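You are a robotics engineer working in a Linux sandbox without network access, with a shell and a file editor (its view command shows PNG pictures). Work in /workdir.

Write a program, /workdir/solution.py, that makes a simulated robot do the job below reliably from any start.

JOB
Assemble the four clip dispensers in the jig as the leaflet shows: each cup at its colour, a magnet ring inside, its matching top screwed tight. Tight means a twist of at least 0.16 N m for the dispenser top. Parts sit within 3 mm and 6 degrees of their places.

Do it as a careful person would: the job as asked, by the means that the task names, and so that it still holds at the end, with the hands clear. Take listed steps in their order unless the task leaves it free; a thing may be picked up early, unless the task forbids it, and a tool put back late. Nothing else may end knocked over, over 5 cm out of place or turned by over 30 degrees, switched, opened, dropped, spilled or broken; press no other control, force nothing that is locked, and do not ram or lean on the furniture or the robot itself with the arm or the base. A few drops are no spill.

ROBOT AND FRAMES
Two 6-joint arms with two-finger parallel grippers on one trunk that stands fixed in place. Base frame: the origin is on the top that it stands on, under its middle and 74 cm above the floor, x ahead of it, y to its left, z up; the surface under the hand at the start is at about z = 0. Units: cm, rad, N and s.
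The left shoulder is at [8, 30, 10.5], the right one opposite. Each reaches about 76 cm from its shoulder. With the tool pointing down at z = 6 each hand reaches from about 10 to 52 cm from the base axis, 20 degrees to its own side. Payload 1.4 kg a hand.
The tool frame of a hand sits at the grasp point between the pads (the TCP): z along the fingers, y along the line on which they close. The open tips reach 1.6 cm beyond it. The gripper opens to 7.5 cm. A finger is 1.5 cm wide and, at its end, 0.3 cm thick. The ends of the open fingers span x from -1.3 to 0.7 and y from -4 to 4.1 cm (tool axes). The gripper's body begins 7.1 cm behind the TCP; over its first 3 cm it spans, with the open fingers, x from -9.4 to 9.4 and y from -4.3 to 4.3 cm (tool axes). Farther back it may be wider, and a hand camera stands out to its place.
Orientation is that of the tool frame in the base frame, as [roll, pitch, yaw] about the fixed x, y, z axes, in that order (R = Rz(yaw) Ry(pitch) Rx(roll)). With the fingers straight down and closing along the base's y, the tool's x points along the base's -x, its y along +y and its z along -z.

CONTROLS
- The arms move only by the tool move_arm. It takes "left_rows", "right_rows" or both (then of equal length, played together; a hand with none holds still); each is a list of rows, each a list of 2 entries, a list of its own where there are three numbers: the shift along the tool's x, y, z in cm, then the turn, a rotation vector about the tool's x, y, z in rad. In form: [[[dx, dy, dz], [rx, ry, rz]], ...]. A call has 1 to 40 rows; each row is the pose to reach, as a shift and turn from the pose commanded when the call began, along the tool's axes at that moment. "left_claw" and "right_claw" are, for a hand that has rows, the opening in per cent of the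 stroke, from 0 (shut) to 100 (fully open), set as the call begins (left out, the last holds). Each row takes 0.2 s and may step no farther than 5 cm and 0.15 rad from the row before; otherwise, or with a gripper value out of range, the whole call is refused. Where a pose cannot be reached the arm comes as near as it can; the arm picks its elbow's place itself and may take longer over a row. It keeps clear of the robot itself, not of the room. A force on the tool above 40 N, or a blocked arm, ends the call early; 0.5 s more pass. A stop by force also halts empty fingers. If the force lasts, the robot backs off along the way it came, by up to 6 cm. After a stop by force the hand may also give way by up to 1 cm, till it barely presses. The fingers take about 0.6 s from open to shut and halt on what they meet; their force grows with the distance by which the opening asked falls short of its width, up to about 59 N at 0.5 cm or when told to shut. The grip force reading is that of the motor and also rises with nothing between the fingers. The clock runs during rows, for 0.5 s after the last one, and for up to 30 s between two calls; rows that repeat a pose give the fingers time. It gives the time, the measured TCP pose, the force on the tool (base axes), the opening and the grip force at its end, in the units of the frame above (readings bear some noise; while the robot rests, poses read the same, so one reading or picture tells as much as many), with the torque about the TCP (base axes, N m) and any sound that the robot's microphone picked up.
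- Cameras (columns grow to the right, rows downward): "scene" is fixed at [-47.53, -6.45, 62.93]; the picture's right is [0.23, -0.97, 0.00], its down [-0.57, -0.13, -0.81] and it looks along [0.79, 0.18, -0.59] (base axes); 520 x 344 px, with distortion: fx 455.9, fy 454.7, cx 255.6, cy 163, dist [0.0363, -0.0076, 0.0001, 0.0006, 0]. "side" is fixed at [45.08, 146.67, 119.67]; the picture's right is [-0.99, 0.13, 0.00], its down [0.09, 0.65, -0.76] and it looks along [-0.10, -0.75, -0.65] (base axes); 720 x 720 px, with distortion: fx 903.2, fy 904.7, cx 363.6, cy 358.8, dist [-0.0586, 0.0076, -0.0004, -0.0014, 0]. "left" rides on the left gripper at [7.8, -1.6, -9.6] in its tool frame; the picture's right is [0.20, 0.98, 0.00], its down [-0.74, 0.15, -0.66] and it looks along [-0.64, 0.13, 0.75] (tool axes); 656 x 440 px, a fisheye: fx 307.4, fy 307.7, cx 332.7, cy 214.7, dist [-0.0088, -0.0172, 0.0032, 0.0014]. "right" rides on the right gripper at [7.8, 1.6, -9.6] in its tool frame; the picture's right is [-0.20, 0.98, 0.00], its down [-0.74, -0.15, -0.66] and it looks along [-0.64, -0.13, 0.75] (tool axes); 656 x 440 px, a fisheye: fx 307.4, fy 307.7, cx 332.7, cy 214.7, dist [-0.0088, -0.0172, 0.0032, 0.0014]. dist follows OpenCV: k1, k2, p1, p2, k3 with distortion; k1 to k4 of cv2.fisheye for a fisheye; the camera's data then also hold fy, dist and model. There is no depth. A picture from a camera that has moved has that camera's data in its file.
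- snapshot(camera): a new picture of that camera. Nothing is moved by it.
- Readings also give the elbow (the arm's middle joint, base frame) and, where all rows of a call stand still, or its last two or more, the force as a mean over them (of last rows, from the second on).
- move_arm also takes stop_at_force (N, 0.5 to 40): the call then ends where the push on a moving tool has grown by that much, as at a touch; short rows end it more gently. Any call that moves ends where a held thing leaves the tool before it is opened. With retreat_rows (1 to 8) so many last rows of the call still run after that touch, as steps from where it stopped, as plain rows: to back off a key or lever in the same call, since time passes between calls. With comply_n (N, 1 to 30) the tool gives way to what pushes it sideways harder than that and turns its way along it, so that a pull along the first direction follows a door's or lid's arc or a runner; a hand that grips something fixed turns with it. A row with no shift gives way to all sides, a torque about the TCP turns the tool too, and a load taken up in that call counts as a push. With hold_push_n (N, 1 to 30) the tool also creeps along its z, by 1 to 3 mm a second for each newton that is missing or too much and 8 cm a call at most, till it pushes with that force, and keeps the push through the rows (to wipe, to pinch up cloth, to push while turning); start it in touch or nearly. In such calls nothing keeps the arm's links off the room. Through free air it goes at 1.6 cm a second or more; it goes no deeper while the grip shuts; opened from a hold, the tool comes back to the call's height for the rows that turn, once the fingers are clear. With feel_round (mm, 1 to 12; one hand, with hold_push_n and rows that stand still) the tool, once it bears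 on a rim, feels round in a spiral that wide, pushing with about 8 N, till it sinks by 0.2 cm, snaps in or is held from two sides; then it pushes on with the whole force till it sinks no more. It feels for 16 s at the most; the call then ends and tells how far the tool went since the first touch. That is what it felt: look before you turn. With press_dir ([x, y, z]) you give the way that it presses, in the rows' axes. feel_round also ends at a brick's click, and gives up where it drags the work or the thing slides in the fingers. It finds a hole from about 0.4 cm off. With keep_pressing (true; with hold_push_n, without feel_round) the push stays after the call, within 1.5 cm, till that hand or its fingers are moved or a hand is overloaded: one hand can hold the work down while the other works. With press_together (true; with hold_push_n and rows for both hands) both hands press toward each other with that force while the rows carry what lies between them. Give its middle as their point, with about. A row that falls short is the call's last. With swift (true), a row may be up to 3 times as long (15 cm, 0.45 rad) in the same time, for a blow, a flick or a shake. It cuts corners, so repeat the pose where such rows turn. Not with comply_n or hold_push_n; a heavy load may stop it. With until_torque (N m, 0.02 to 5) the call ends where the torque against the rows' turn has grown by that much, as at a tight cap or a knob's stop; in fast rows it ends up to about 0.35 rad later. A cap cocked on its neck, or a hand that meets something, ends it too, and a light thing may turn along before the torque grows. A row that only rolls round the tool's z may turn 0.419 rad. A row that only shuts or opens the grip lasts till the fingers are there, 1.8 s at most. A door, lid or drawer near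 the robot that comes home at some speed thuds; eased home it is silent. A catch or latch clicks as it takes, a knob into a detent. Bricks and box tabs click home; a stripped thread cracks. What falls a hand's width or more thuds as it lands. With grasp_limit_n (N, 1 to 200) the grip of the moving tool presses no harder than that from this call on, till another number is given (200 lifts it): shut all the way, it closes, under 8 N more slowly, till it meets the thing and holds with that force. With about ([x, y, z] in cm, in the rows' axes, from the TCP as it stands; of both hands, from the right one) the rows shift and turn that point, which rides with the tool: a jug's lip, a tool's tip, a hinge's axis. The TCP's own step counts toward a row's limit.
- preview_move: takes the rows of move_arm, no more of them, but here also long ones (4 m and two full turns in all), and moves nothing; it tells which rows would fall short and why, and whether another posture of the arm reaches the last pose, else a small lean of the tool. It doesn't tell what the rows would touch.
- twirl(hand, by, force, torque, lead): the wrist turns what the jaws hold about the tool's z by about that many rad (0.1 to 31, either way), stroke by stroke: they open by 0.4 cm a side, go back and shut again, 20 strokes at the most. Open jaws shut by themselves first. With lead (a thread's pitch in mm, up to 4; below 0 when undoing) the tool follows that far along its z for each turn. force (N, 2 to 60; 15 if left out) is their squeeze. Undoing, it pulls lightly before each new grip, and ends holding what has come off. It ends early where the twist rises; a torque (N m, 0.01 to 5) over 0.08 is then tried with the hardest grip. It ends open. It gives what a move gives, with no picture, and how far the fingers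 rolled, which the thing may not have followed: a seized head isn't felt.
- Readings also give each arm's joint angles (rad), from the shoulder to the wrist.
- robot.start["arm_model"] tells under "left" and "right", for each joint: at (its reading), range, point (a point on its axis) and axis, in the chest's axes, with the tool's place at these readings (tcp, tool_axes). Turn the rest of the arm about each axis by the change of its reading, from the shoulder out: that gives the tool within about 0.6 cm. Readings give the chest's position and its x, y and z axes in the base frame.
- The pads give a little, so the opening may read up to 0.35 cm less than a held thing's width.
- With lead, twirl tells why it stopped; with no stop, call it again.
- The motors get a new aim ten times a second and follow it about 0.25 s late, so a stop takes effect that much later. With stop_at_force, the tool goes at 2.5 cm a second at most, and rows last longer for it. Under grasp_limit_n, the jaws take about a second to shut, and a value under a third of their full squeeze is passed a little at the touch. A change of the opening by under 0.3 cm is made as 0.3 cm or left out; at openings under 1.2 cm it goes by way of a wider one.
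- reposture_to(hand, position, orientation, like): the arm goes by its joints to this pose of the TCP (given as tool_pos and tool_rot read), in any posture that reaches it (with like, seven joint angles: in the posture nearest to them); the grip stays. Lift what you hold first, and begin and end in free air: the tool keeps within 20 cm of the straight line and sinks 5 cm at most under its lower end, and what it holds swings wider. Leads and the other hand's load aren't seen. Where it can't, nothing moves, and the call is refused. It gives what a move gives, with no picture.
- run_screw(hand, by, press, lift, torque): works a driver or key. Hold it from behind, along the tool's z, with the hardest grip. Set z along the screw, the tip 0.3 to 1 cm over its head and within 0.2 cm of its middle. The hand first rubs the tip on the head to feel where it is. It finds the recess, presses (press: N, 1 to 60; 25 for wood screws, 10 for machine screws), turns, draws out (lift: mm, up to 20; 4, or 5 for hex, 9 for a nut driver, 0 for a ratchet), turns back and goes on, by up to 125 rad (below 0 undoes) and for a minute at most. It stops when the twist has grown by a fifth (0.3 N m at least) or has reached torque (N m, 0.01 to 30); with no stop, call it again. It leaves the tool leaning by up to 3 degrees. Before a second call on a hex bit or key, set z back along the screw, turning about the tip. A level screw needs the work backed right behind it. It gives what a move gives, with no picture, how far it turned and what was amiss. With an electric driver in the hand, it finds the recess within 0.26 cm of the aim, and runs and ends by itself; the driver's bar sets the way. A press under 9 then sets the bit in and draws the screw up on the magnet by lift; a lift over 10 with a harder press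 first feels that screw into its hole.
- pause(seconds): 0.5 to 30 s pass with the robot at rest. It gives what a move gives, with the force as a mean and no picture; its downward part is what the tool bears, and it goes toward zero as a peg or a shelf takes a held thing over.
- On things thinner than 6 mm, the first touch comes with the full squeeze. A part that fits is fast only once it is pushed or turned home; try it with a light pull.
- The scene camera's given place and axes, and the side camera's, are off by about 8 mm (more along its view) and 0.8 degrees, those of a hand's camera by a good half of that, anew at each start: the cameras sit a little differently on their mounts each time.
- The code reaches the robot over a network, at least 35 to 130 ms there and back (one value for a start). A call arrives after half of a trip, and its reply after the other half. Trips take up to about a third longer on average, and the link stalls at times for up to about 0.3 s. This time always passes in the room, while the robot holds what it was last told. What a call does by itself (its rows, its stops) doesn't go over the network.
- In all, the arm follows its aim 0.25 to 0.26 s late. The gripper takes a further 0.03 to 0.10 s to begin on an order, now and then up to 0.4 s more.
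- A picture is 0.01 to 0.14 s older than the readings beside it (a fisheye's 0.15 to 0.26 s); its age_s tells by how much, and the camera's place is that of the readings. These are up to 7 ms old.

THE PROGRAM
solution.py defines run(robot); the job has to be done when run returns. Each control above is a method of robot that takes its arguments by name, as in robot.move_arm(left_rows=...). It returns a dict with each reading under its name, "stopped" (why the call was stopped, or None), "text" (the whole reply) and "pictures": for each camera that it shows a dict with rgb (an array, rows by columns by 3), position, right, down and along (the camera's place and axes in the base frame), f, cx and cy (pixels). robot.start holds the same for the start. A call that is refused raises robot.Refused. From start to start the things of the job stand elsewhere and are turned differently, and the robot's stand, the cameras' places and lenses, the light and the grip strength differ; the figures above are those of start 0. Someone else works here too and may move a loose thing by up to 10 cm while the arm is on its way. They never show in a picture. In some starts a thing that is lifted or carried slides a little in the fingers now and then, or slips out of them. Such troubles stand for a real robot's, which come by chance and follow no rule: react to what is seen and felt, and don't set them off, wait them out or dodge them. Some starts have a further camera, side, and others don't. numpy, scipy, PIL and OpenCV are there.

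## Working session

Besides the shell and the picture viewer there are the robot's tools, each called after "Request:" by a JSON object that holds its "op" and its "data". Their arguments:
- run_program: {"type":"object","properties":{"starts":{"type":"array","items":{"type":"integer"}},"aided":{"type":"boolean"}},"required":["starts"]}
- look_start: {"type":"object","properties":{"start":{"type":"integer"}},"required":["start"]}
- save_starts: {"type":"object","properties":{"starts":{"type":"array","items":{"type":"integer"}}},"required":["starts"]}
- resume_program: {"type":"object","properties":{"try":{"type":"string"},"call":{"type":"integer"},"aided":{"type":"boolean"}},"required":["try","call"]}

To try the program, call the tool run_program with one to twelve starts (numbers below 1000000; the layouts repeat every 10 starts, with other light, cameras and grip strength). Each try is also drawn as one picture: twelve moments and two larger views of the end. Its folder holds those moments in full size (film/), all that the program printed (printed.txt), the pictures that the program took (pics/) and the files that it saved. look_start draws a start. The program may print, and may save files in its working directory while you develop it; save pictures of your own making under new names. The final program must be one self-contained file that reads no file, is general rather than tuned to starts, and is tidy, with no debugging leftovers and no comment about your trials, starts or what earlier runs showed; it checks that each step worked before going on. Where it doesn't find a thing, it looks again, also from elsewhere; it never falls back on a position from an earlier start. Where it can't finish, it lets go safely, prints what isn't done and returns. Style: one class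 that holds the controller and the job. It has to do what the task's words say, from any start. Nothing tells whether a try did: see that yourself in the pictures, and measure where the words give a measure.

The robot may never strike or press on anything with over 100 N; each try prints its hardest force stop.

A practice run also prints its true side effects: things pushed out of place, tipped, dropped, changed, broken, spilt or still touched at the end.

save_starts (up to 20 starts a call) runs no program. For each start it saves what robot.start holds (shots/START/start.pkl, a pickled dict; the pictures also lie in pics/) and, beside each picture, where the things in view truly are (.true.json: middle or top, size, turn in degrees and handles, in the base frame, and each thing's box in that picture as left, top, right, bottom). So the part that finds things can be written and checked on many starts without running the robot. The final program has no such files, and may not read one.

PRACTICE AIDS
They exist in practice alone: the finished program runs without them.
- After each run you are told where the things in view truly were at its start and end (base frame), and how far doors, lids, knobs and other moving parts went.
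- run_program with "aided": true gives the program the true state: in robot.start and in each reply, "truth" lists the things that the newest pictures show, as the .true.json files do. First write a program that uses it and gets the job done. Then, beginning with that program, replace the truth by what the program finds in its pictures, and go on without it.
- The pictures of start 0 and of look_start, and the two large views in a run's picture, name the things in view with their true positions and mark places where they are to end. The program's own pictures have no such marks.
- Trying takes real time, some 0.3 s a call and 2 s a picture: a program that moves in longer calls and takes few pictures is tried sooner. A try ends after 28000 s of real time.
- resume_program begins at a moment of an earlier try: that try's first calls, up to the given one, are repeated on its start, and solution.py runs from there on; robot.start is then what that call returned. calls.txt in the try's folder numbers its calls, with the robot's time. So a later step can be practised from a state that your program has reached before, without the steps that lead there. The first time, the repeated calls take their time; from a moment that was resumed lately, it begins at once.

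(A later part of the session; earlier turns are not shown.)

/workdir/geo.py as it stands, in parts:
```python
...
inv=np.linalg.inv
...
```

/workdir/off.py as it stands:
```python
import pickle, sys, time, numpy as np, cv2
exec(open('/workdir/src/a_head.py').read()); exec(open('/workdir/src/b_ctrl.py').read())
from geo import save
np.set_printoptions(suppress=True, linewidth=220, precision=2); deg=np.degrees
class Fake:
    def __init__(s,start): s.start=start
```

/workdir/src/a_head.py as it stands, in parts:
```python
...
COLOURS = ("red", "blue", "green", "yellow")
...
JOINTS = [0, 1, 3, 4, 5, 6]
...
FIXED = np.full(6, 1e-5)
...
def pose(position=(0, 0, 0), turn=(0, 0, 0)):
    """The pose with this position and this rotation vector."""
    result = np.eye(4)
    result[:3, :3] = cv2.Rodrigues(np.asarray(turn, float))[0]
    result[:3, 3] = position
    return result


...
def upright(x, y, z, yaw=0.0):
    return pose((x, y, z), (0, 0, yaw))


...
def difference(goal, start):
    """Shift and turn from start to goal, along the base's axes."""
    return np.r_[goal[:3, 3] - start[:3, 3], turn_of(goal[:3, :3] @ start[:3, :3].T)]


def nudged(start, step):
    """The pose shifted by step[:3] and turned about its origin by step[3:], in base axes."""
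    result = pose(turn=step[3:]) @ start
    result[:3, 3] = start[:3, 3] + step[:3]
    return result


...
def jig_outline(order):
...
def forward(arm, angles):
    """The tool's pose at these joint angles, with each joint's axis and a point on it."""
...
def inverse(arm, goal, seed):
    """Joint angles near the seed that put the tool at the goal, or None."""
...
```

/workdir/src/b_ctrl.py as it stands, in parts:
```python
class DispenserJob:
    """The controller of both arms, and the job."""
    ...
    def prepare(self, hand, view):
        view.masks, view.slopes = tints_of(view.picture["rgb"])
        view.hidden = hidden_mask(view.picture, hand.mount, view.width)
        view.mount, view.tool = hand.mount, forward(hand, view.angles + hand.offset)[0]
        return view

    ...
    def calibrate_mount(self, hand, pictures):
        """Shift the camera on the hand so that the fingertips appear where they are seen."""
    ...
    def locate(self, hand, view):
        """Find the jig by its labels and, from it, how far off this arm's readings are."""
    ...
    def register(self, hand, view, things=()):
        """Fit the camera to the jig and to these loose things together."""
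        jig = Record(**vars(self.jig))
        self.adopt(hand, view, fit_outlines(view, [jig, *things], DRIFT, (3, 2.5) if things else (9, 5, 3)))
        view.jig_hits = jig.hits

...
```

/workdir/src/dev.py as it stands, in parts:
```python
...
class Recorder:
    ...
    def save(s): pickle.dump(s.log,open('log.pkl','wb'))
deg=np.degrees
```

Request:
{"op": "run_program", "data": {"starts": [1,3,5]}}

```text
start 1: the program ran to its end; ended at 53 s after 66 calls; force stops 0; side effects: none; picture: runs/005_start1/film.png
truly, at the start (base frame, cm): dispenser cup middle [45.2, 40.4, 2.9], turned -113.0 degrees; magnet ring middle [25.8, 29.9, 0.5], turned -57.0 degrees; dispenser cup middle [54.6, 15.8, 2.9], turned -147.0 degrees; magnet ring middle [31.5, 21.4, 0.5], turned -76.0 degrees; dispenser cup middle [64.3, 37.3, 2.9], turned -154.0 degrees; magnet ring middle [28.5, 16.1, 0.5], turned -60.0 degrees; dispenser cup middle [51.7, 28.4, 2.9], turned -124.0 degrees; magnet ring middle [19.4, 3.0, 0.5], turned -23.0 degrees; dispenser top middle [25.3, -17.3, 1.0], turned -12.0 degrees; dispenser top middle [12.4, 0.4, 1.0], turned -32.0 degrees; dispenser top middle [18.8, -5.9, 1.0], turned -69.0 degrees; dispenser top middle [8.1, -9.8, 1.0], turned -39.0 degrees; postal box lid flap middle [55.8, 58.6, 0.2], turned to 0.0 degrees (shut 90.0, open 0.0); leaflet middle [58.0, -4.2, 13.3], turned -139.0 degrees; postal box left lid wing middle [69.4, 56.9, 0.2], turned to 0.0 degrees (shut 90.0, open 0.0); postal box lid middle [61.9, 64.7, 0.2], turned to 0.0 degrees (shut 90.0, open 0.0)
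truly, at the end (base frame, cm): dispenser cup middle [45.2, 40.4, 2.9], turned -113.0 degrees; magnet ring middle [25.8, 29.9, 0.5], turned -57.0 degrees; dispenser cup middle [54.6, 15.8, 2.9], turned -147.0 degrees; magnet ring middle [31.5, 21.4, 0.5], turned -76.0 degrees; dispenser cup middle [64.3, 37.3, 2.9], turned -154.0 degrees; magnet ring middle [28.5, 16.1, 0.5], turned -60.0 degrees; dispenser cup middle [51.7, 28.4, 2.9], turned -124.0 degrees; magnet ring middle [19.4, 3.0, 0.5], turned -23.0 degrees; dispenser top middle [25.3, -17.3, 1.0], turned -12.0 degrees; dispenser top middle [12.4, 0.4, 1.0], turned -32.0 degrees; dispenser top middle [18.8, -5.9, 1.0], turned -69.0 degrees; dispenser top middle [8.1, -9.8, 1.0], turned -39.0 degrees; leaflet middle [58.0, -4.2, 13.3], turned -139.0 degrees; postal box lid flap middle [55.8, 58.6, 0.2], turned to 0.0 degrees (shut 90.0, open 0.0); green lead middle [-17.1, -33.6, 0.2]
truly, parts that move: postal box lid flap turns from 90 (shut) to 0 (open) degrees: 0 at the start, 0 to 0 on the way, 0 at the end; postal box left lid wing turns from 90 (shut) to 0 (open) degrees: 0 at the start, 0 to 0 on the way, 0 at the end; postal box lid turns from 90 (shut) to 0 (open) degrees: 0 at the start, 0 to 0 on the way, 0 at the end
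0.11  0.29 -0.11  0.    0.  ] true [-0.01  0.08  0.37 -0.19  0.02 -0.02] pos [-0.07  0.06 -0.19]
joint 3 aim 0.5 read [ 0.11  0.4   0.29 -0.11  0.    0.  ] true [ 0.    0.41  0.35 -0.18  0.04 -0.01] pos [-0.09  0.08 -0.38]
joint 3 aim 0.25 read [ 0.    0.4   0.29 -0.4   0.11  0.  ] true [ 0.01  0.4   0.39 -0.42  0.04  0.  ] pos [-0.02  0.02 -0.4 ]
joint 4 aim 1.5 read [ 0.    0.    0.   -0.34  0.8   0.  ] true [-0.    0.01 -0.01 -0.28  0.72 -0.02] pos [ 0.22  0.1  -0.02]
joint 4 aim 1.75 read [ 0.    0.    0.   -0.34  1.09  0.  ] true [-0.01 -0.01  0.02 -0.32  1.02 -0.02] pos [ 0.27  0.17 -0.02]
joint 4 aim 2.0 read [ 0.    0.    0.   -0.34  1.09  0.  ] true [-0.01  0.01  0.02 -0.31  1.07 -0.03] pos [ 0.28  0.19 -0.03]
joint 4 aim 2.25 read [ 0.11  0.    0.11 -0.34  1.38  0.  ] true [-0.    0.05 -0.01 -0.31  1.37 -0.03] pos [ 0.34  0.25 -0.03]
joint 4 aim 1.0 read [ 0.11  0.    0.   -0.34  1.2  -0.06] true [-0.01  0.04  0.02 -0.36  1.38 -0.04] pos [ 0.35  0.25 -0.04]
joint 4 aim 0.75 read [ 0.11  0.    0.   -0.34  1.2  -0.06] true [ 0.    0.05  0.   -0.34  1.38 -0.03] pos [ 0.35  0.25 -0.04]
joint 4 aim 0.5 read [ 0.11  0.    0.   -0.34  1.2  -0.06] true [ 0.    0.07 -0.01 -0.35  1.38 -0.03] pos [ 0.35  0.24 -0.05]
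joint 4 aim 0.25 read [ 0.    0.    0.11 -0.34  0.8  -0.06] true [-0.01  0.08 -0.01 -0.33  1.06 -0.13] pos [ 0.3   0.18 -0.06]
joint 0 aim 0.9 read [-0.29  0.   -0.11  0.    0.    0.  ] true [-0.23  0.    0.01 -0.01 -0.04 -0.  ] pos [ 0.08  0.11 -0.  ]
joint 0 aim 1.05 read [-0.4   0.   -0.11  0.    0.    0.  ] true [-0.25 -0.    0.02 -0.03 -0.03  0.01] pos [ 0.08  0.12 -0.01]
joint 0 aim 1.2 read [-0.29  0.   -0.11  0.    0.    0.  ] true [-0.26  0.    0.02 -0.04 -0.04 -0.  ] pos [ 0.09  0.12 -0.01]
joint 0 aim 1.35 read [-0.17  0.   -0.11  0.    0.    0.  ] true [-0.25 -0.01  0.04 -0.05 -0.03  0.01] pos [ 0.08  0.12 -0.02]
joint 0 aim 0.6 read [-0.57  0.11 -0.11  0.    0.    0.  ] true [-0.53  0.06 -0.05  0.01 -0.02  0.01] pos [ 0.19  0.26 -0.02]
joint 0 aim 0.45 read [-0.69  0.11 -0.11  0.    0.    0.  ] true [-0.57  0.04 -0.01 -0.02 -0.03  0.01] pos [ 0.2   0.27 -0.02]
joint 0 aim 0.3 read [-0.92  0.11 -0.11  0.    0.    0.  ] true [-0.76  0.04  0.   -0.05 -0.04 -0.  ] pos [ 0.27  0.37 -0.03]
joint 0 aim 0.15 read [-0.92  0.11 -0.11  0.    0.    0.  ] true [-0.78  0.04  0.   -0.05 -0.04 -0.01] pos [ 0.27  0.38 -0.03]
mount True [ 7.36  1.47 -9.38]
locate False [0. 0. 0. 0. 0. 0.]
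0.8999999999999986 [ 0.    0.    0.    0.   -0.06  0.  ] None

start 3: the program ran to its end; ended at 50 s after 66 calls; force stops 0; side effects: none; picture: runs/005_start3/film.png
truly, at the start (base frame, cm): dispenser cup middle [57.1, 43.9, 2.9], turned -147.0 degrees; magnet ring middle [23.4, 24.2, 0.5], turned -9.0 degrees; dispenser cup middle [55.1, 29.5, 2.9], turned -155.0 degrees; magnet ring middle [32.1, 20.1, 0.5], turned -46.0 degrees; dispenser cup middle [70.8, 22.8, 2.9], turned -121.0 degrees; magnet ring middle [35.5, 24.3, 0.5], turned -55.0 degrees; dispenser cup middle [37.9, 40.1, 2.9], turned -98.0 degrees; magnet ring middle [17.9, 2.3, 0.5], turned -52.0 degrees; dispenser top middle [26.5, -18.8, 1.0], turned -8.0 degrees; dispenser top middle [6.6, 9.3, 1.0], turned -64.0 degrees; dispenser top middle [17.0, -12.4, 1.0], turned -70.0 degrees; dispenser top middle [9.7, -17.1, 1.0], turned -54.0 degrees; leaflet middle [53.7, -2.9, 13.3], turned -154.0 degrees; postal box lid flap middle [55.8, 58.6, 0.2], turned to 0.0 degrees (shut 90.0, open 0.0); postal box left lid wing middle [69.4, 56.9, 0.2], turned to 0.0 degrees (shut 90.0, open 0.0); postal box lid middle [61.9, 64.7, 0.2], turned to 0.0 degrees (shut 90.0, open 0.0)
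truly, at the end (base frame, cm): dispenser cup middle [57.1, 43.9, 2.9], turned -147.0 degrees; magnet ring middle [23.4, 24.2, 0.5], turned -9.0 degrees; dispenser cup middle [55.1, 29.5, 2.9], turned -155.0 degrees; magnet ring middle [32.1, 20.1, 0.5], turned -46.0 degrees; dispenser cup middle [70.8, 22.8, 2.9], turned -121.0 degrees; magnet ring middle [35.5, 24.3, 0.5], turned -55.0 degrees; dispenser cup middle [37.9, 40.1, 2.9], turned -98.0 degrees; magnet ring middle [17.9, 2.3, 0.5], turned -52.0 degrees; dispenser top middle [26.5, -18.8, 1.0], turned -8.0 degrees; dispenser top middle [6.6, 9.3, 1.0], turned -64.0 degrees; dispenser top middle [17.0, -12.4, 1.0], turned -70.0 degrees; dispenser top middle [9.7, -17.1, 1.0], turned -54.0 degrees; leaflet middle [53.7, -2.0, 13.3], turned -156.0 degrees; postal box lid flap middle [55.8, 58.6, 0.2], turned to 0.0 degrees (shut 90.0, open 0.0); green lead middle [-17.1, -33.6, 0.2]
truly, parts that move: postal box lid flap turns from 90 (shut) to 0 (open) degrees: 0 at the start, 0 to 0 on the way, 0 at the end; postal box left lid wing turns from 90 (shut) to 0 (open) degrees: 0 at the start, 0 to 0 on the way, 0 at the end; postal box lid turns from 90 (shut) to 0 (open) degrees: 0 at the start, 0 to 0 on the way, 0 at the end
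0.23  0.23  0.23  0.11 -0.17] true [-0.01  0.29  0.24 -0.4   0.01 -0.27] pos [ 0.05 -0.   -0.29]
joint 3 aim 0.5 read [ 0.    0.23  0.23  0.11  0.11 -0.17] true [-0.01  0.3   0.24 -0.47  0.01 -0.29] pos [ 0.07 -0.01 -0.3 ]
joint 3 aim 0.25 read [ 0.    0.23  0.29 -0.57  0.11 -0.17] true [-0.01  0.32  0.23 -1.05 -0.   -0.28] pos [ 0.27 -0.16 -0.35]
joint 4 aim 1.5 read [ 0.    0.    0.   -0.11  0.69  0.  ] true [ 0.   -0.01  0.04 -0.13  0.64  0.  ] pos [ 0.14  0.13 -0.01]
joint 4 aim 1.75 read [-0.06  0.    0.   -0.11  0.8  -0.23] true [ 0.01  0.03  0.02 -0.12  0.82 -0.11] pos [ 0.17  0.18 -0.02]
joint 4 aim 2.0 read [-0.06  0.    0.   -0.11  1.09 -0.23] true [ 0.    0.02  0.05 -0.14  1.09 -0.15] pos [ 0.22  0.25 -0.03]
joint 4 aim 2.25 read [ 0.    0.    0.11 -0.23  1.38 -0.23] true [-0.    0.02  0.08 -0.22  1.37 -0.16] pos [ 0.28  0.3  -0.04]
joint 4 aim 1.0 read [ 0.    0.    0.   -0.11  1.2  -0.11] true [-0.01  0.04  0.08 -0.24  1.43 -0.16] pos [ 0.3   0.32 -0.05]
joint 4 aim 0.75 read [ 0.    0.    0.11 -0.11  1.2  -0.11] true [-0.    0.06  0.07 -0.23  1.43 -0.15] pos [ 0.3   0.32 -0.06]
joint 4 aim 0.5 read [ 0.    0.06  0.11 -0.11  1.2  -0.11] true [ 0.    0.05  0.09 -0.24  1.44 -0.15] pos [ 0.29  0.32 -0.06]
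joint 4 aim 0.25 read [-0.06  0.06  0.11 -0.11  0.8  -0.23] true [-0.    0.07  0.08 -0.22  1.08 -0.15] pos [ 0.23  0.24 -0.07]
joint 0 aim 0.9 read [-0.23  0.    0.    0.    0.    0.11] true [-0.2   0.02 -0.01  0.   -0.04 -0.01] pos [ 0.06  0.09 -0.01]
joint 0 aim 1.05 read [-0.23  0.    0.    0.    0.    0.11] true [-0.24  0.04 -0.01  0.01 -0.04 -0.01] pos [ 0.08  0.12 -0.02]
joint 0 aim 1.2 read [-0.23  0.   -0.11  0.    0.    0.11] true [-0.25  0.02  0.02 -0.01 -0.04 -0.01] pos [ 0.07  0.12 -0.02]
joint 0 aim 1.35 read [-0.23  0.    0.    0.    0.    0.11] true [-0.25  0.02  0.03 -0.03 -0.04 -0.  ] pos [ 0.07  0.12 -0.03]
joint 0 aim 0.6 read [-0.63  0.11 -0.11  0.11  0.    0.11] true [-0.59  0.08 -0.03  0.02 -0.03 -0.  ] pos [ 0.19  0.29 -0.03]
joint 0 aim 0.45 read [-0.74  0.11 -0.11  0.    0.    0.11] true [-0.7   0.08 -0.03  0.   -0.04 -0.01] pos [ 0.23  0.35 -0.04]
joint 0 aim 0.3 read [-0.8   0.    0.    0.    0.    0.11] true [-0.83  0.09 -0.02 -0.   -0.05 -0.01] pos [ 0.28  0.41 -0.04]
joint 0 aim 0.15 read [-0.92  0.    0.    0.    0.    0.11] true [-0.92  0.12 -0.05  0.02 -0.04 -0.01] pos [ 0.31  0.46 -0.05]
mount True [ 7.61  1.75 -9.21]
locate False [0. 0. 0. 0. 0. 0.]
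0.8999999999999986 [ 0.11  0.    0.11 -0.11  0.    0.11] None

start 5: the program ran to its end; ended at 51 s after 66 calls; force stops 0; side effects: none; picture: runs/005_start5/film.png
truly, at the start (base frame, cm): dispenser cup middle [56.4, 41.5, 2.9], turned -175.0 degrees; magnet ring middle [42.7, 30.2, 0.5], turned -19.0 degrees; dispenser cup middle [61.6, 25.2, 2.9], turned -133.0 degrees; magnet ring middle [28.8, 20.3, 0.5], turned -70.0 degrees; dispenser cup middle [53.2, 26.8, 2.9], turned -155.0 degrees; magnet ring middle [34.9, 24.5, 0.5], turned -66.0 degrees; dispenser cup middle [49.2, 33.2, 2.9], turned -133.0 degrees; magnet ring middle [26.5, 11.0, 0.5], turned -16.0 degrees; dispenser top middle [27.7, -18.3, 1.0], turned -40.0 degrees; dispenser top middle [12.4, 8.4, 1.0], turned -56.0 degrees; dispenser top middle [22.1, -7.6, 1.0], turned -20.0 degrees; dispenser top middle [10.4, -6.3, 1.0], turned -58.0 degrees; leaflet middle [53.1, -3.4, 13.3], turned -131.0 degrees; postal box lid flap middle [55.8, 58.6, 0.2], turned to 0.0 degrees (shut 90.0, open 0.0); postal box left lid wing middle [69.4, 56.9, 0.2], turned to 0.0 degrees (shut 90.0, open 0.0); postal box lid middle [61.9, 64.7, 0.2], turned to 0.0 degrees (shut 90.0, open 0.0)
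truly, at the end (base frame, cm): dispenser cup middle [56.4, 41.5, 2.9], turned -175.0 degrees; magnet ring middle [42.7, 30.2, 0.5], turned -19.0 degrees; dispenser cup middle [61.6, 25.2, 2.9], turned -133.0 degrees; magnet ring middle [28.8, 20.3, 0.5], turned -70.0 degrees; dispenser cup middle [53.2, 26.8, 2.9], turned -155.0 degrees; magnet ring middle [34.9, 24.5, 0.5], turned -66.0 degrees; dispenser cup middle [49.2, 33.2, 2.9], turned -133.0 degrees; magnet ring middle [26.5, 11.0, 0.5], turned -16.0 degrees; dispenser top middle [27.7, -18.3, 1.0], turned -40.0 degrees; dispenser top middle [12.4, 8.4, 1.0], turned -56.0 degrees; dispenser top middle [22.1, -7.6, 1.0], turned -20.0 degrees; dispenser top middle [10.4, -6.3, 1.0], turned -58.0 degrees; leaflet middle [53.1, -3.4, 13.3], turned -131.0 degrees; postal box lid flap middle [55.8, 58.6, 0.2], turned to 0.0 degrees (shut 90.0, open 0.0); green lead middle [-17.1, -33.6, 0.2]
truly, parts that move: postal box lid flap turns from 90 (shut) to 0 (open) degrees: 0 at the start, 0 to 0 on the way, 0 at the end; postal box left lid wing turns from 90 (shut) to 0 (open) degrees: 0 at the start, 0 to 0 on the way, 0 at the end; postal box lid turns from 90 (shut) to 0 (open) degrees: 0 at the start, 0 to 0 on the way, 0 at the end
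.   0.   0.17 0.17 0.11 0.  ] true [-0.01  0.07  0.14  0.18  0.04 -0.01] pos [-0.11  0.1  -0.08]
joint 3 aim 0.5 read [ 0.    0.    0.29 -0.29  0.    0.  ] true [-0.01  0.08  0.18 -0.27  0.02 -0.02] pos [ 0.03 -0.   -0.13]
joint 3 aim 0.25 read [-0.11  0.11  0.17 -0.29  0.    0.  ] true [-0.01  0.12  0.25 -0.35  0.02 -0.02] pos [ 0.03 -0.   -0.19]
joint 4 aim 1.5 read [ 0.11  0.    0.11 -0.23  0.63  0.  ] true [ 0.01  0.01  0.02 -0.26  0.44  0.01] pos [ 0.15  0.04 -0.03]
joint 4 aim 1.75 read [ 0.11  0.    0.23 -0.52  1.03  0.  ] true [ 0.01  0.04  0.07 -0.43  0.85  0.  ] pos [ 0.26  0.11 -0.08]
joint 4 aim 2.0 read [ 0.    0.    0.23 -0.52  1.03  0.  ] true [-0.    0.03  0.14 -0.5   0.92 -0.  ] pos [ 0.27  0.13 -0.1 ]
joint 4 aim 2.25 read [ 0.17  0.    0.23 -0.4   1.6   0.  ] true [ 0.01  0.04  0.15 -0.52  1.44  0.  ] pos [ 0.36  0.25 -0.1 ]
joint 4 aim 1.0 read [ 0.11  0.11  0.23 -0.4   1.43  0.  ] true [ 0.01  0.04  0.18 -0.54  1.54  0.  ] pos [ 0.37  0.28 -0.11]
joint 4 aim 0.75 read [ 0.11  0.    0.23 -0.63  1.32 -0.11] true [-0.01  0.02  0.21 -0.56  1.44 -0.08] pos [ 0.36  0.27 -0.11]
joint 4 aim 0.5 read [ 0.11  0.    0.34 -0.63  1.32 -0.11] true [-0.    0.08  0.22 -0.62  1.44 -0.08] pos [ 0.37  0.26 -0.16]
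joint 4 aim 0.25 read [ 0.11  0.11  0.34 -0.63  0.8  -0.11] true [-0.    0.04  0.29 -0.66  0.95 -0.12] pos [ 0.28  0.15 -0.17]
joint 0 aim 0.9 read [-0.11  0.    0.    0.   -0.17  0.  ] true [-0.01  0.06 -0.06  0.06 -0.16 -0.02] pos [-0.02 -0.03 -0.01]
joint 0 aim 1.05 read [-0.11  0.    0.    0.   -0.17  0.  ] true [-0.02  0.08 -0.07  0.08 -0.16 -0.01] pos [-0.02 -0.02 -0.02]
joint 0 aim 1.2 read [-0.11  0.    0.    0.   -0.17  0.  ] true [-0.04  0.07 -0.03  0.05 -0.18 -0.03] pos [-0.03 -0.02 -0.03]
joint 0 aim 1.35 read [ 0.    0.17  0.    0.11 -0.17  0.  ] true [-0.03  0.26 -0.08  0.1  -0.15 -0.01] pos [-0.03 -0.01 -0.12]
joint 0 aim 0.6 read [-0.23  0.06  0.06  0.   -0.06  0.  ] true [-0.07  0.3  -0.1   0.1  -0.15 -0.  ] pos [-0.01  0.01 -0.13]
joint 0 aim 0.45 read [-0.4   0.06  0.06  0.   -0.06  0.  ] true [-0.31  0.27 -0.05  0.05 -0.17 -0.03] pos [ 0.06  0.13 -0.14]
joint 0 aim 0.3 read [-0.63  0.17  0.06  0.   -0.06  0.  ] true [-0.49  0.31 -0.07  0.07 -0.18 -0.03] pos [ 0.13  0.22 -0.15]
joint 0 aim 0.15 read [-1.03  0.17  0.06  0.   -0.17  0.  ] true [-0.87  0.31 -0.07  0.06 -0.21 -0.03] pos [ 0.26  0.4  -0.15]
mount True [ 8.17  1.7  -9.46]
locate False [0. 0. 0. 0. 0. 0.]
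0.8999999999999986 [-0.11  0.    0.    0.   -0.11  0.23] None
```

```bash
cd /workdir; for s in 1 3 5; do head -14 runs/005_start$s/printed.txt; done; sed -n 1,12p runs/005_start1/calls.txt
```

```text
mount True [  8.42  -1.63 -10.16]
locate True ('red', 'blue', 'green', 'yellow') [36.68 10.2   0.  ] 43.10786675902669 1.0 [-1.53 -2.29  2.31 -2.47 -2.8  -1.45]
tour hits 270 offset [ 0.28 -3.5   4.26 -2.93 -2.24  0.25] err [-1.02  0.15 -0.33] [-3.01  0.77  0.04] ('miss', array([-0.43,  0.51, -1.19,  0.91,  0.01,  1.17]))
tour hits 200 offset [-0.58 -2.32  3.63 -3.7  -2.4  -0.8 ] err [ 0.11 -0.28 -0.19] [-2.93 -1.71 -0.17] ('miss', array([ 0.88,  1.62, -1.54,  0.02,  0.04,  1.55]))
tour hits 259 offset [ 0.18 -3.59  5.73 -4.28 -2.22 -0.17] err [-0.95  0.01 -0.28] [-3.05  0.47 -0.28] ('miss', array([-0.28,  0.67, -0.94,  0.36,  0.68,  0.91]))
tour hits 270 offset [-0.3  -3.05  4.52 -3.57 -2.41 -0.5 ] err [-0.6  -0.16 -0.16] [-3.2  -0.3  -0.12] ('miss', array([ 0.84,  1.17, -0.95,  0.42,  0.94,  1.86]))
joint 3 aim 1.5 read [ 0.    0.    0.29 -0.23  0.11  0.  ] true [ 0.    0.01  0.33 -0.39  0.01  0.01] pos [ 0.01 -0.   -0.16]
joint 3 aim 1.75 read [ 0.11  0.    0.29 -0.34  0.11  0.  ] true [ 0.01  0.04  0.32 -0.37  0.02  0.02] pos [ 0.   -0.   -0.17]
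joint 3 aim 2.0 read [0.11 0.   0.29 0.   0.11 0.  ] true [ 0.01  0.06  0.32 -0.21  0.03  0.01] pos [-0.05  0.04 -0.16]
joint 3 aim 2.25 read [0.   0.   0.29 0.06 0.11 0.  ] true [ 0.    0.08  0.31 -0.15  0.02 -0.  ] pos [-0.07  0.05 -0.17]
joint 3 aim 1.0 read [ 0.    0.11  0.29 -0.11  0.    0.  ] true [-0.    0.07  0.38 -0.2   0.02 -0.01] pos [-0.07  0.06 -0.19]
joint 3 aim 0.75 read [ 0.11  0.11  0.29 -0.11  0.    0.  ] true [-0.01  0.08  0.37 -0.19  0.02 -0.02] pos [-0.07  0.06 -0.19]
joint 3 aim 0.5 read [ 0.11  0.4   0.29 -0.11  0.    0.  ] true [ 0.    0.41  0.35 -0.18  0.04 -0.01] pos [-0.09  0.08 -0.38]
joint 3 aim 0.25 read [ 0.    0.4   0.29 -0.4   0.11  0.  ] true [ 0.01  0.4   0.39 -0.42  0.04  0.  ] pos [-0.02  0.02 -0.4 ]
mount True [  7.97  -1.39 -10.35]
locate True ('red', 'blue', 'green', 'yellow') [36.21  9.84  0.  ] 42.665556321328786 1.0 [-0.7  -2.25  2.91 -2.95 -1.28 -0.65]
tour hits 271 offset [ 2.27 -3.87  4.63 -3.57 -0.6   1.35] err [-1.4  -0.21 -0.32] [-2.71 -0.98 -0.9 ] ('miss', array([-0.77,  0.01, -0.84,  0.27, -0.42,  0.41]))
tour hits 125 offset [ 1.78 -5.15  8.08 -6.01 -1.04  0.85] err [-0.88 -1.41 -0.11] [-1.7  -2.76 -0.9 ] ('miss', array([ 0.15,  1.6 , -1.53, -0.15, -0.14,  1.64]))
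tour hits 271 offset [ 1.91 -4.42  7.05 -5.35 -0.97  0.28] err [-1.57 -0.47 -0.3 ] [-2.72 -0.96 -1.6 ] ('miss', array([ 0.65,  0.31, -0.91,  0.45,  0.54,  0.49]))
tour hits 268 offset [ 1.14 -4.03  5.85 -3.91 -0.94  0.1 ] err [-1.2  -0.36 -0.07] [-1.96 -1.19 -0.99] ('miss', array([ 0.77,  1.49, -0.6 ,  0.84,  1.07,  2.34]))
joint 3 aim 1.5 read [ 0.   -0.11  0.29 -0.11  0.   -0.06] true [ 0.    0.1   0.11 -0.65 -0.01 -0.14] pos [ 0.18 -0.12 -0.15]
joint 3 aim 1.75 read [ 0.    0.    0.23  0.    0.   -0.06] true [ 0.    0.1   0.14 -0.66 -0.   -0.16] pos [ 0.17 -0.11 -0.17]
joint 3 aim 2.0 read [ 0.    0.    0.29  0.    0.   -0.17] true [-0.    0.09  0.19 -0.69 -0.   -0.26] pos [ 0.17 -0.1  -0.18]
joint 3 aim 2.25 read [ 0.    0.23  0.23  0.4   0.   -0.17] true [-0.    0.26  0.23 -0.47  0.01 -0.26] pos [ 0.08 -0.03 -0.27]
joint 3 aim 1.0 read [ 0.    0.23  0.29  0.23  0.   -0.17] true [-0.01  0.28  0.24 -0.4   0.01 -0.27] pos [ 0.05 -0.   -0.28]
joint 3 aim 0.75 read [ 0.    0.23  0.23  0.23  0.11 -0.17] true [-0.01  0.29  0.24 -0.4   0.01 -0.27] pos [ 0.05 -0.   -0.29]
joint 3 aim 0.5 read [ 0.    0.23  0.23  0.11  0.11 -0.17] true [-0.01  0.3   0.24 -0.47  0.01 -0.29] pos [ 0.07 -0.01 -0.3 ]
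joint 3 aim 0.25 read [ 0.    0.23  0.29 -0.57  0.11 -0.17] true [-0.01  0.32  0.23 -1.05 -0.   -0.28] pos [ 0.27 -0.16 -0.35]
mount True [ 8.1  -1.65 -9.66]
locate True ('red', 'blue', 'green', 'yellow') [35.97  9.51  0.  ] 41.222115952472045 1.0 [ 0.71 -1.41  1.25 -1.4   1.3   0.68]
tour hits 270 offset [ 2.31 -3.33  3.63 -1.7   2.    1.88] err [-1.    0.46 -0.04] [-0.06 -2.47 -0.48] ('miss', array([-0.44,  0.77, -0.96,  0.98, -0.09,  1.27]))
tour hits 194 offset [ 2.07 -1.17  1.89 -2.14  1.59  1.61] err [-0.07 -1.09 -0.03] [ 1.26 -1.72 -0.48] ('miss', array([ 1.04,  1.13, -1.79, -0.46,  0.28,  1.48]))
tour hits 270 offset [ 2.55 -3.1   4.81 -2.88  1.83  1.43] err [-1.41 -0.08 -0.18] [ 0.28 -2.16 -1.16] ('miss', array([-0.21,  1.01, -0.64,  0.4 ,  0.52,  0.47]))
tour hits 267 offset [ 2.19 -2.42  3.41 -2.1   1.71  1.57] err [-1.   -0.49  0.04] [ 0.83 -1.89 -0.67] ('miss', array([ 0.74,  0.98, -0.82,  0.63,  1.02,  2.12]))
joint 3 aim 1.5 read [0. 0. 0. 0. 0. 0.] true [ 0.01  0.03 -0.01 -0.24  0.    0.  ] pos [ 0.08 -0.06 -0.03]
joint 3 aim 1.75 read [ 0.    0.    0.11 -0.11  0.    0.  ] true [ 0.01  0.02  0.03 -0.26  0.01  0.  ] pos [ 0.07 -0.06 -0.05]
joint 3 aim 2.0 read [0.   0.   0.11 0.   0.   0.  ] true [ 0.    0.05  0.02 -0.23  0.02 -0.  ] pos [ 0.07 -0.05 -0.06]
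joint 3 aim 2.25 read [0.   0.   0.17 0.11 0.   0.  ] true [-0.01  0.01  0.17 -0.23  0.01 -0.02] pos [ 0.02 -0.   -0.09]
joint 3 aim 1.0 read [0.   0.   0.17 0.17 0.11 0.  ] true [-0.02  0.06  0.12  0.19  0.02 -0.03] pos [-0.1   0.1  -0.06]
joint 3 aim 0.75 read [0.   0.   0.17 0.17 0.11 0.  ] true [-0.01  0.07  0.14  0.18  0.04 -0.01] pos [-0.11  0.1  -0.08]
joint 3 aim 0.5 read [ 0.    0.    0.29 -0.29  0.    0.  ] true [-0.01  0.08  0.18 -0.27  0.02 -0.02] pos [ 0.03 -0.   -0.13]
joint 3 aim 0.25 read [-0.11  0.11  0.17 -0.29  0.    0.  ] true [-0.01  0.12  0.25 -0.35  0.02 -0.02] pos [ 0.03 -0.   -0.19]
1 1.8 s move_arm
2 1.9 s snapshot
3 4.3 s move_arm
4 4.4 s snapshot
5 8.2 s move_arm
6 8.2 s snapshot
7 11.3 s move_arm
8 11.4 s snapshot
9 14.3 s move_arm
10 14.4 s snapshot
11 16.6 s move_arm
12 16.7 s snapshot
```

```bash
cd /workdir; cat >> off.py <<'EOF'
def views_of(log,name):
    V=[]; last=log[0][2]
    for i,(n,kw,r) in enumerate(log):
        if n=='snapshot':
            if kw['camera']==name: V.append(Record(picture=r['pictures'][name],angles=np.array(last[name+'_joint angles'])[JOINTS],width=last[name+'_gripper_width'],n=i,truth=r.get('truth')))
        elif 't' in r and name+'_joint angles' in r: last=r
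    return V
def load(run):
    import glob
    return pickle.load(open(glob.glob(f'/workdir/runs/{run}*/log.pkl')[0],'rb'))
TRUEJIG=upright(36.77,9.89,0,np.radians(45))
EOF
cat > t14.py <<'EOF'
from off import *
ims=[]
for s in (1,3,5):
    log=load(f'005_start{s}'); st=log[0][2]
    j=DispenserJob(Fake(st)); h=j.left; V=views_of(log,'left')
    j.calibrate_mount(h,[st['pictures']['left'],V[0].picture,V[1].picture])
    j.jig=Record(pose=TRUEJIG,outline=jig_outline(COLOURS),doubt=FIXED)
    print(s,j.locate(h,j.prepare(h,V[0])),'start q',deg(h.reference))
    for i,v in enumerate(V[:6]):
        if i==1: continue
        j.register(h,j.prepare(h,v)); e=difference(v.tool,forward(h,v.angles)[0])
        print(i,v.jig_hits,deg(v.angles).round(),deg(h.offset),e[:3],deg(e[3:]))
    ims.append(np.hstack([V[1].picture['rgb'],views_of(log,'right')[0].picture['rgb']]))
save('v/a.png',np.vstack(ims))
EOF
python3 t14.py
```

```text
1 True start q [ 0.53 24.83 75.29 80.08 89.26  0.84]
0 259 [22.  8. 84. 87. 90. -5.] [-0.66 -2.47  2.51 -2.66 -2.66  1.31] [-0.24 -0.52 -0.04] [-3.47 -1.38  1.88]
2 270 [58. 10. 88. 85. 93. -3.] [ 0.61 -1.81  2.36 -2.81 -2.25  2.46] [-0.88 -0.7  -0.34] [-3.12  0.65  1.92]
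3 200 [ 14.  40.  62.  80.  92. -29.] [-0.58 -2.91  4.6  -4.06 -2.4   1.08] [-0.21 -0.33 -0.19] [-2.89 -1.74  1.71]
4 259 [52. 32. 73. 77. 92.  9.] [ 0.09 -1.95  3.24 -3.49 -2.24  1.63] [-0.57 -0.62 -0.28] [-3.1   0.38  1.6 ]
5 270 [36. 32. 76. 75. 92. -7.] [-0.17 -2.32  3.4  -3.19 -2.45  1.52] [-0.5  -0.53 -0.16] [-3.19 -0.34  1.77]
3 True start q [ 0.49 24.76 75.53 79.74 89.27  0.7 ]
0 262 [22.  8. 84. 87. 90. -5.] [-0.74 -1.85  2.47 -2.99 -1.14  1.64] [ 0.14 -0.18 -0.3 ] [-1.99 -1.72  2.33]
2 271 [58. 10. 87. 85. 91. -4.] [ 1.51 -1.99  2.51 -3.39 -0.58  2.93] [-0.76 -0.84 -0.34] [-2.74 -1.1   1.43]
3 196 [ 12.  41.  61.  81.  91. -30.] [-0.23 -3.6   5.64 -5.24 -1.18  1.14] [-0.05 -0.26 -0.15] [-1.8  -2.88  1.4 ]
4 272 [50. 35. 69. 80. 91.  7.] [ 0.89 -2.51  4.1  -4.32 -0.99  1.59] [-0.65 -0.76 -0.3 ] [-2.71 -1.02  0.74]
5 268 [34. 32. 75. 76. 91. -8.] [ 0.42 -2.9   4.15 -3.33 -0.98  1.72] [-0.66 -0.37 -0.07] [-1.93 -1.22  1.34]
5 True start q [ 0.61 24.85 75.5  79.87 89.27  0.88]
0 270 [22.  8. 84. 87. 90. -5.] [ 0.18 -1.14  0.94 -1.3   1.42  3.93] [ 0.08 -0.    0.06] [ 0.66 -1.91  3.78]
2 270 [56.  9. 89. 84. 89. -5.] [ 1.05 -1.06  1.08 -1.48  1.98  4.39] [-0.14 -0.23 -0.05] [-0.05 -2.54  3.29]
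3 194 [ 12.  40.  63.  79.  88. -31.] [ 0.53 -1.55  2.53 -2.4   1.57  3.84] [-0.12 -0.14 -0.03] [ 1.3  -1.65  3.28]
4 269 [50. 31. 75. 76. 88.  6.] [ 0.84 -0.92  1.52 -1.82  1.81  3.49] [-0.1  -0.29 -0.18] [ 0.32 -2.18  2.61]
5 268 [34. 31. 77. 74. 88. -9.] [ 0.77 -1.26  1.65 -1.5   1.66  3.93] [-0.23 -0.2   0.04] [ 0.9  -1.86  3.11]
```

View /workdir/v/a.png

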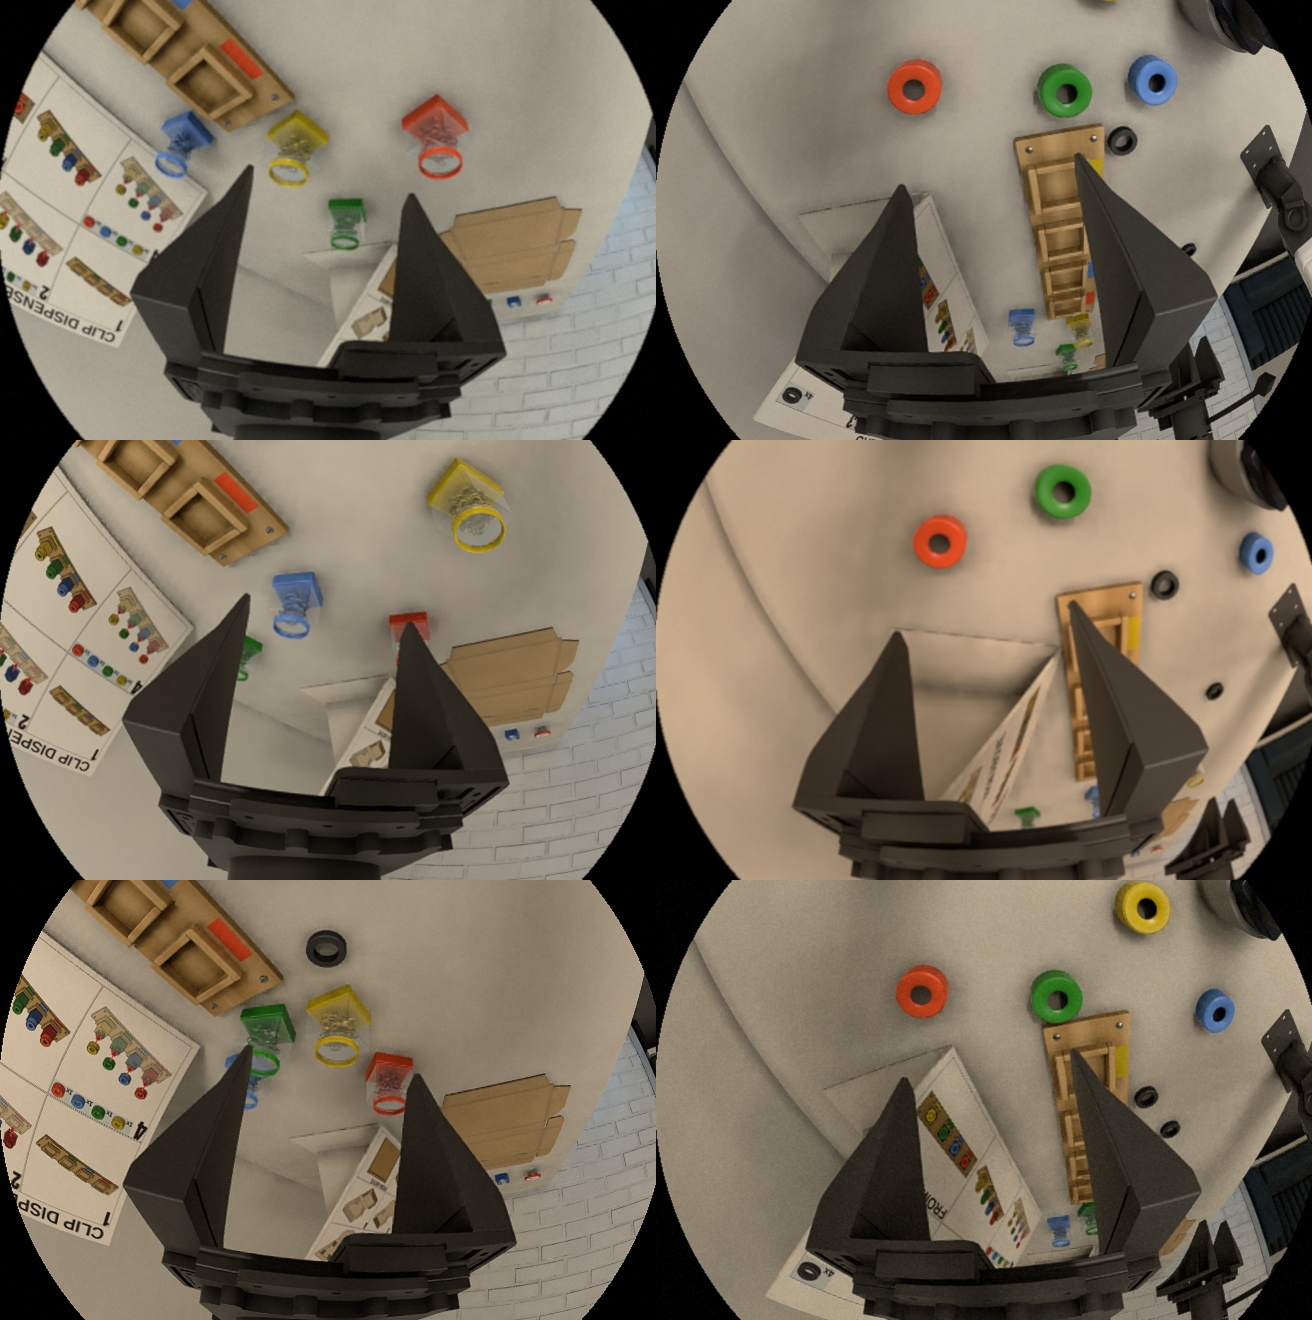

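```bash
cd /workdir; cat > t15.py <<'EOF'
from off import *
D=[]
for s in (1,3,5):
    log=load(f'005_start{s}'); st=log[0][2]
    j=DispenserJob(Fake(st)); h=j.left; V=views_of(log,'left')
    j.calibrate_mount(h,[st['pictures']['left'],V[0].picture,V[1].picture])
    j.jig=Record(pose=TRUEJIG,outline=jig_outline(COLOURS),doubt=FIXED)
    j.locate(h,j.prepare(h,V[0])); d=[]
    for i in (0,2,3,4,5):
        v=V[i]; j.register(h,j.prepare(h,v)); d.append((v.angles,v.tool))
    D.append((h,d))
st=pickle.load(open('shots/0/start.pkl','rb'))
L=[e for e in pickle.load(open('runs/003_start0/log.pkl','rb')) if e['cam']=='left']
j=DispenserJob(Fake(st)); h=j.left
V=[Record(picture=e['r']['pictures']['left'],angles=np.array(e['last']['left_joint angles'])[JOINTS],width=e['last']['left_gripper_width']) for e in L]
j.calibrate_mount(h,[V[0].picture,V[11].picture,V[8].picture]); j.jig=Record(pose=TRUEJIG,outline=jig_outline(COLOURS),doubt=FIXED); j.locate(h,j.prepare(h,V[11])); d=[]
for v in V:
    j.register(h,j.prepare(h,v))
    if v.jig_hits>100: d.append((v.angles,v.tool))
D.append((h,d))
def link(h,q,k):
    q2=q.copy(); q2[k:]=h.reference[k:]; return forward(h,q2)[0]@inv(h.tool)
for h,d in D:
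    out={}
    for qa,Ta in d:
        for qb,Tb in d:
            if qa is qb: continue
            Fa,Fb=forward(h,qa)[0],forward(h,qb)[0]
            P={'none':Fb,'joint':forward(h,qb+inverse(h,Ta,qa)-qa)[0]}
            for k in (6,5,4):
                La,Lb=link(h,qa,k),link(h,qb,k); P[f'link{k}']=Lb@inv(La)@Ta@inv(Fa)@La@inv(Lb)@Fb
            e=difference(Ta,Fa); r=pose(turn=(0,0,qb[0]-qa[0]))[:3,:3]
            P['yawframe']=nudged(Fb,np.r_[r@e[:3],r@e[3:]]); P['mixed']=nudged(Fb,np.r_[e[:3],r@e[3:]])
            for k,p in P.items(): out.setdefault(k,[]).append(difference(Tb,p))
    print()
    for k,v in out.items(): v=np.array(v); print(f'{k:9}',np.sqrt((v**2).mean(0))*[1,1,1,57.3,57.3,57.3])
EOF
python3 t15.py
```

```text
none      [0.54 0.55 0.23 3.16 1.06 1.78]
joint     [0.19 0.42 0.36 0.31 0.2  0.24]
link6     [0.26 0.32 0.15 0.43 1.07 0.2 ]
link5     [0.2  0.37 0.17 0.3  0.2  0.21]
link4     [0.19 0.37 0.17 0.28 0.18 0.24]
yawframe  [0.58 0.21 0.17 0.96 2.71 0.19]
mixed     [0.39 0.2  0.17 0.96 2.71 0.19]

none      [0.54 0.55 0.25 2.27 1.73 1.53]
joint     [0.42 0.64 0.29 0.39 0.58 0.85]
link6     [0.48 0.52 0.16 0.51 1.08 0.81]
link5     [0.42 0.56 0.17 0.39 0.58 0.82]
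link4     [0.41 0.56 0.17 0.39 0.59 0.85]
yawframe  [0.73 0.32 0.17 1.44 1.93 0.83]
mixed     [0.58 0.42 0.17 1.44 1.93 0.83]

none      [0.14 0.2  0.09 0.78 2.05 3.24]
joint     [0.15 0.17 0.26 0.29 0.26 0.56]
link6     [0.15 0.16 0.13 0.6  0.38 0.57]
link5     [0.15 0.15 0.13 0.3  0.26 0.58]
link4     [0.16 0.15 0.12 0.33 0.28 0.55]
yawframe  [0.19 0.14 0.13 1.51 0.87 0.6 ]
mixed     [0.16 0.15 0.13 1.51 0.87 0.6 ]

none      [0.17 0.15 0.12 1.18 0.41 0.34]
joint     [0.1  0.08 0.21 0.47 0.29 0.48]
link6     [0.12 0.13 0.18 0.52 0.54 0.48]
link5     [0.1  0.08 0.18 0.47 0.29 0.48]
link4     [0.1  0.08 0.18 0.47 0.29 0.48]
yawframe  [0.15 0.15 0.18 0.55 0.92 0.47]
mixed     [0.12 0.1  0.18 0.55 0.92 0.47]
```

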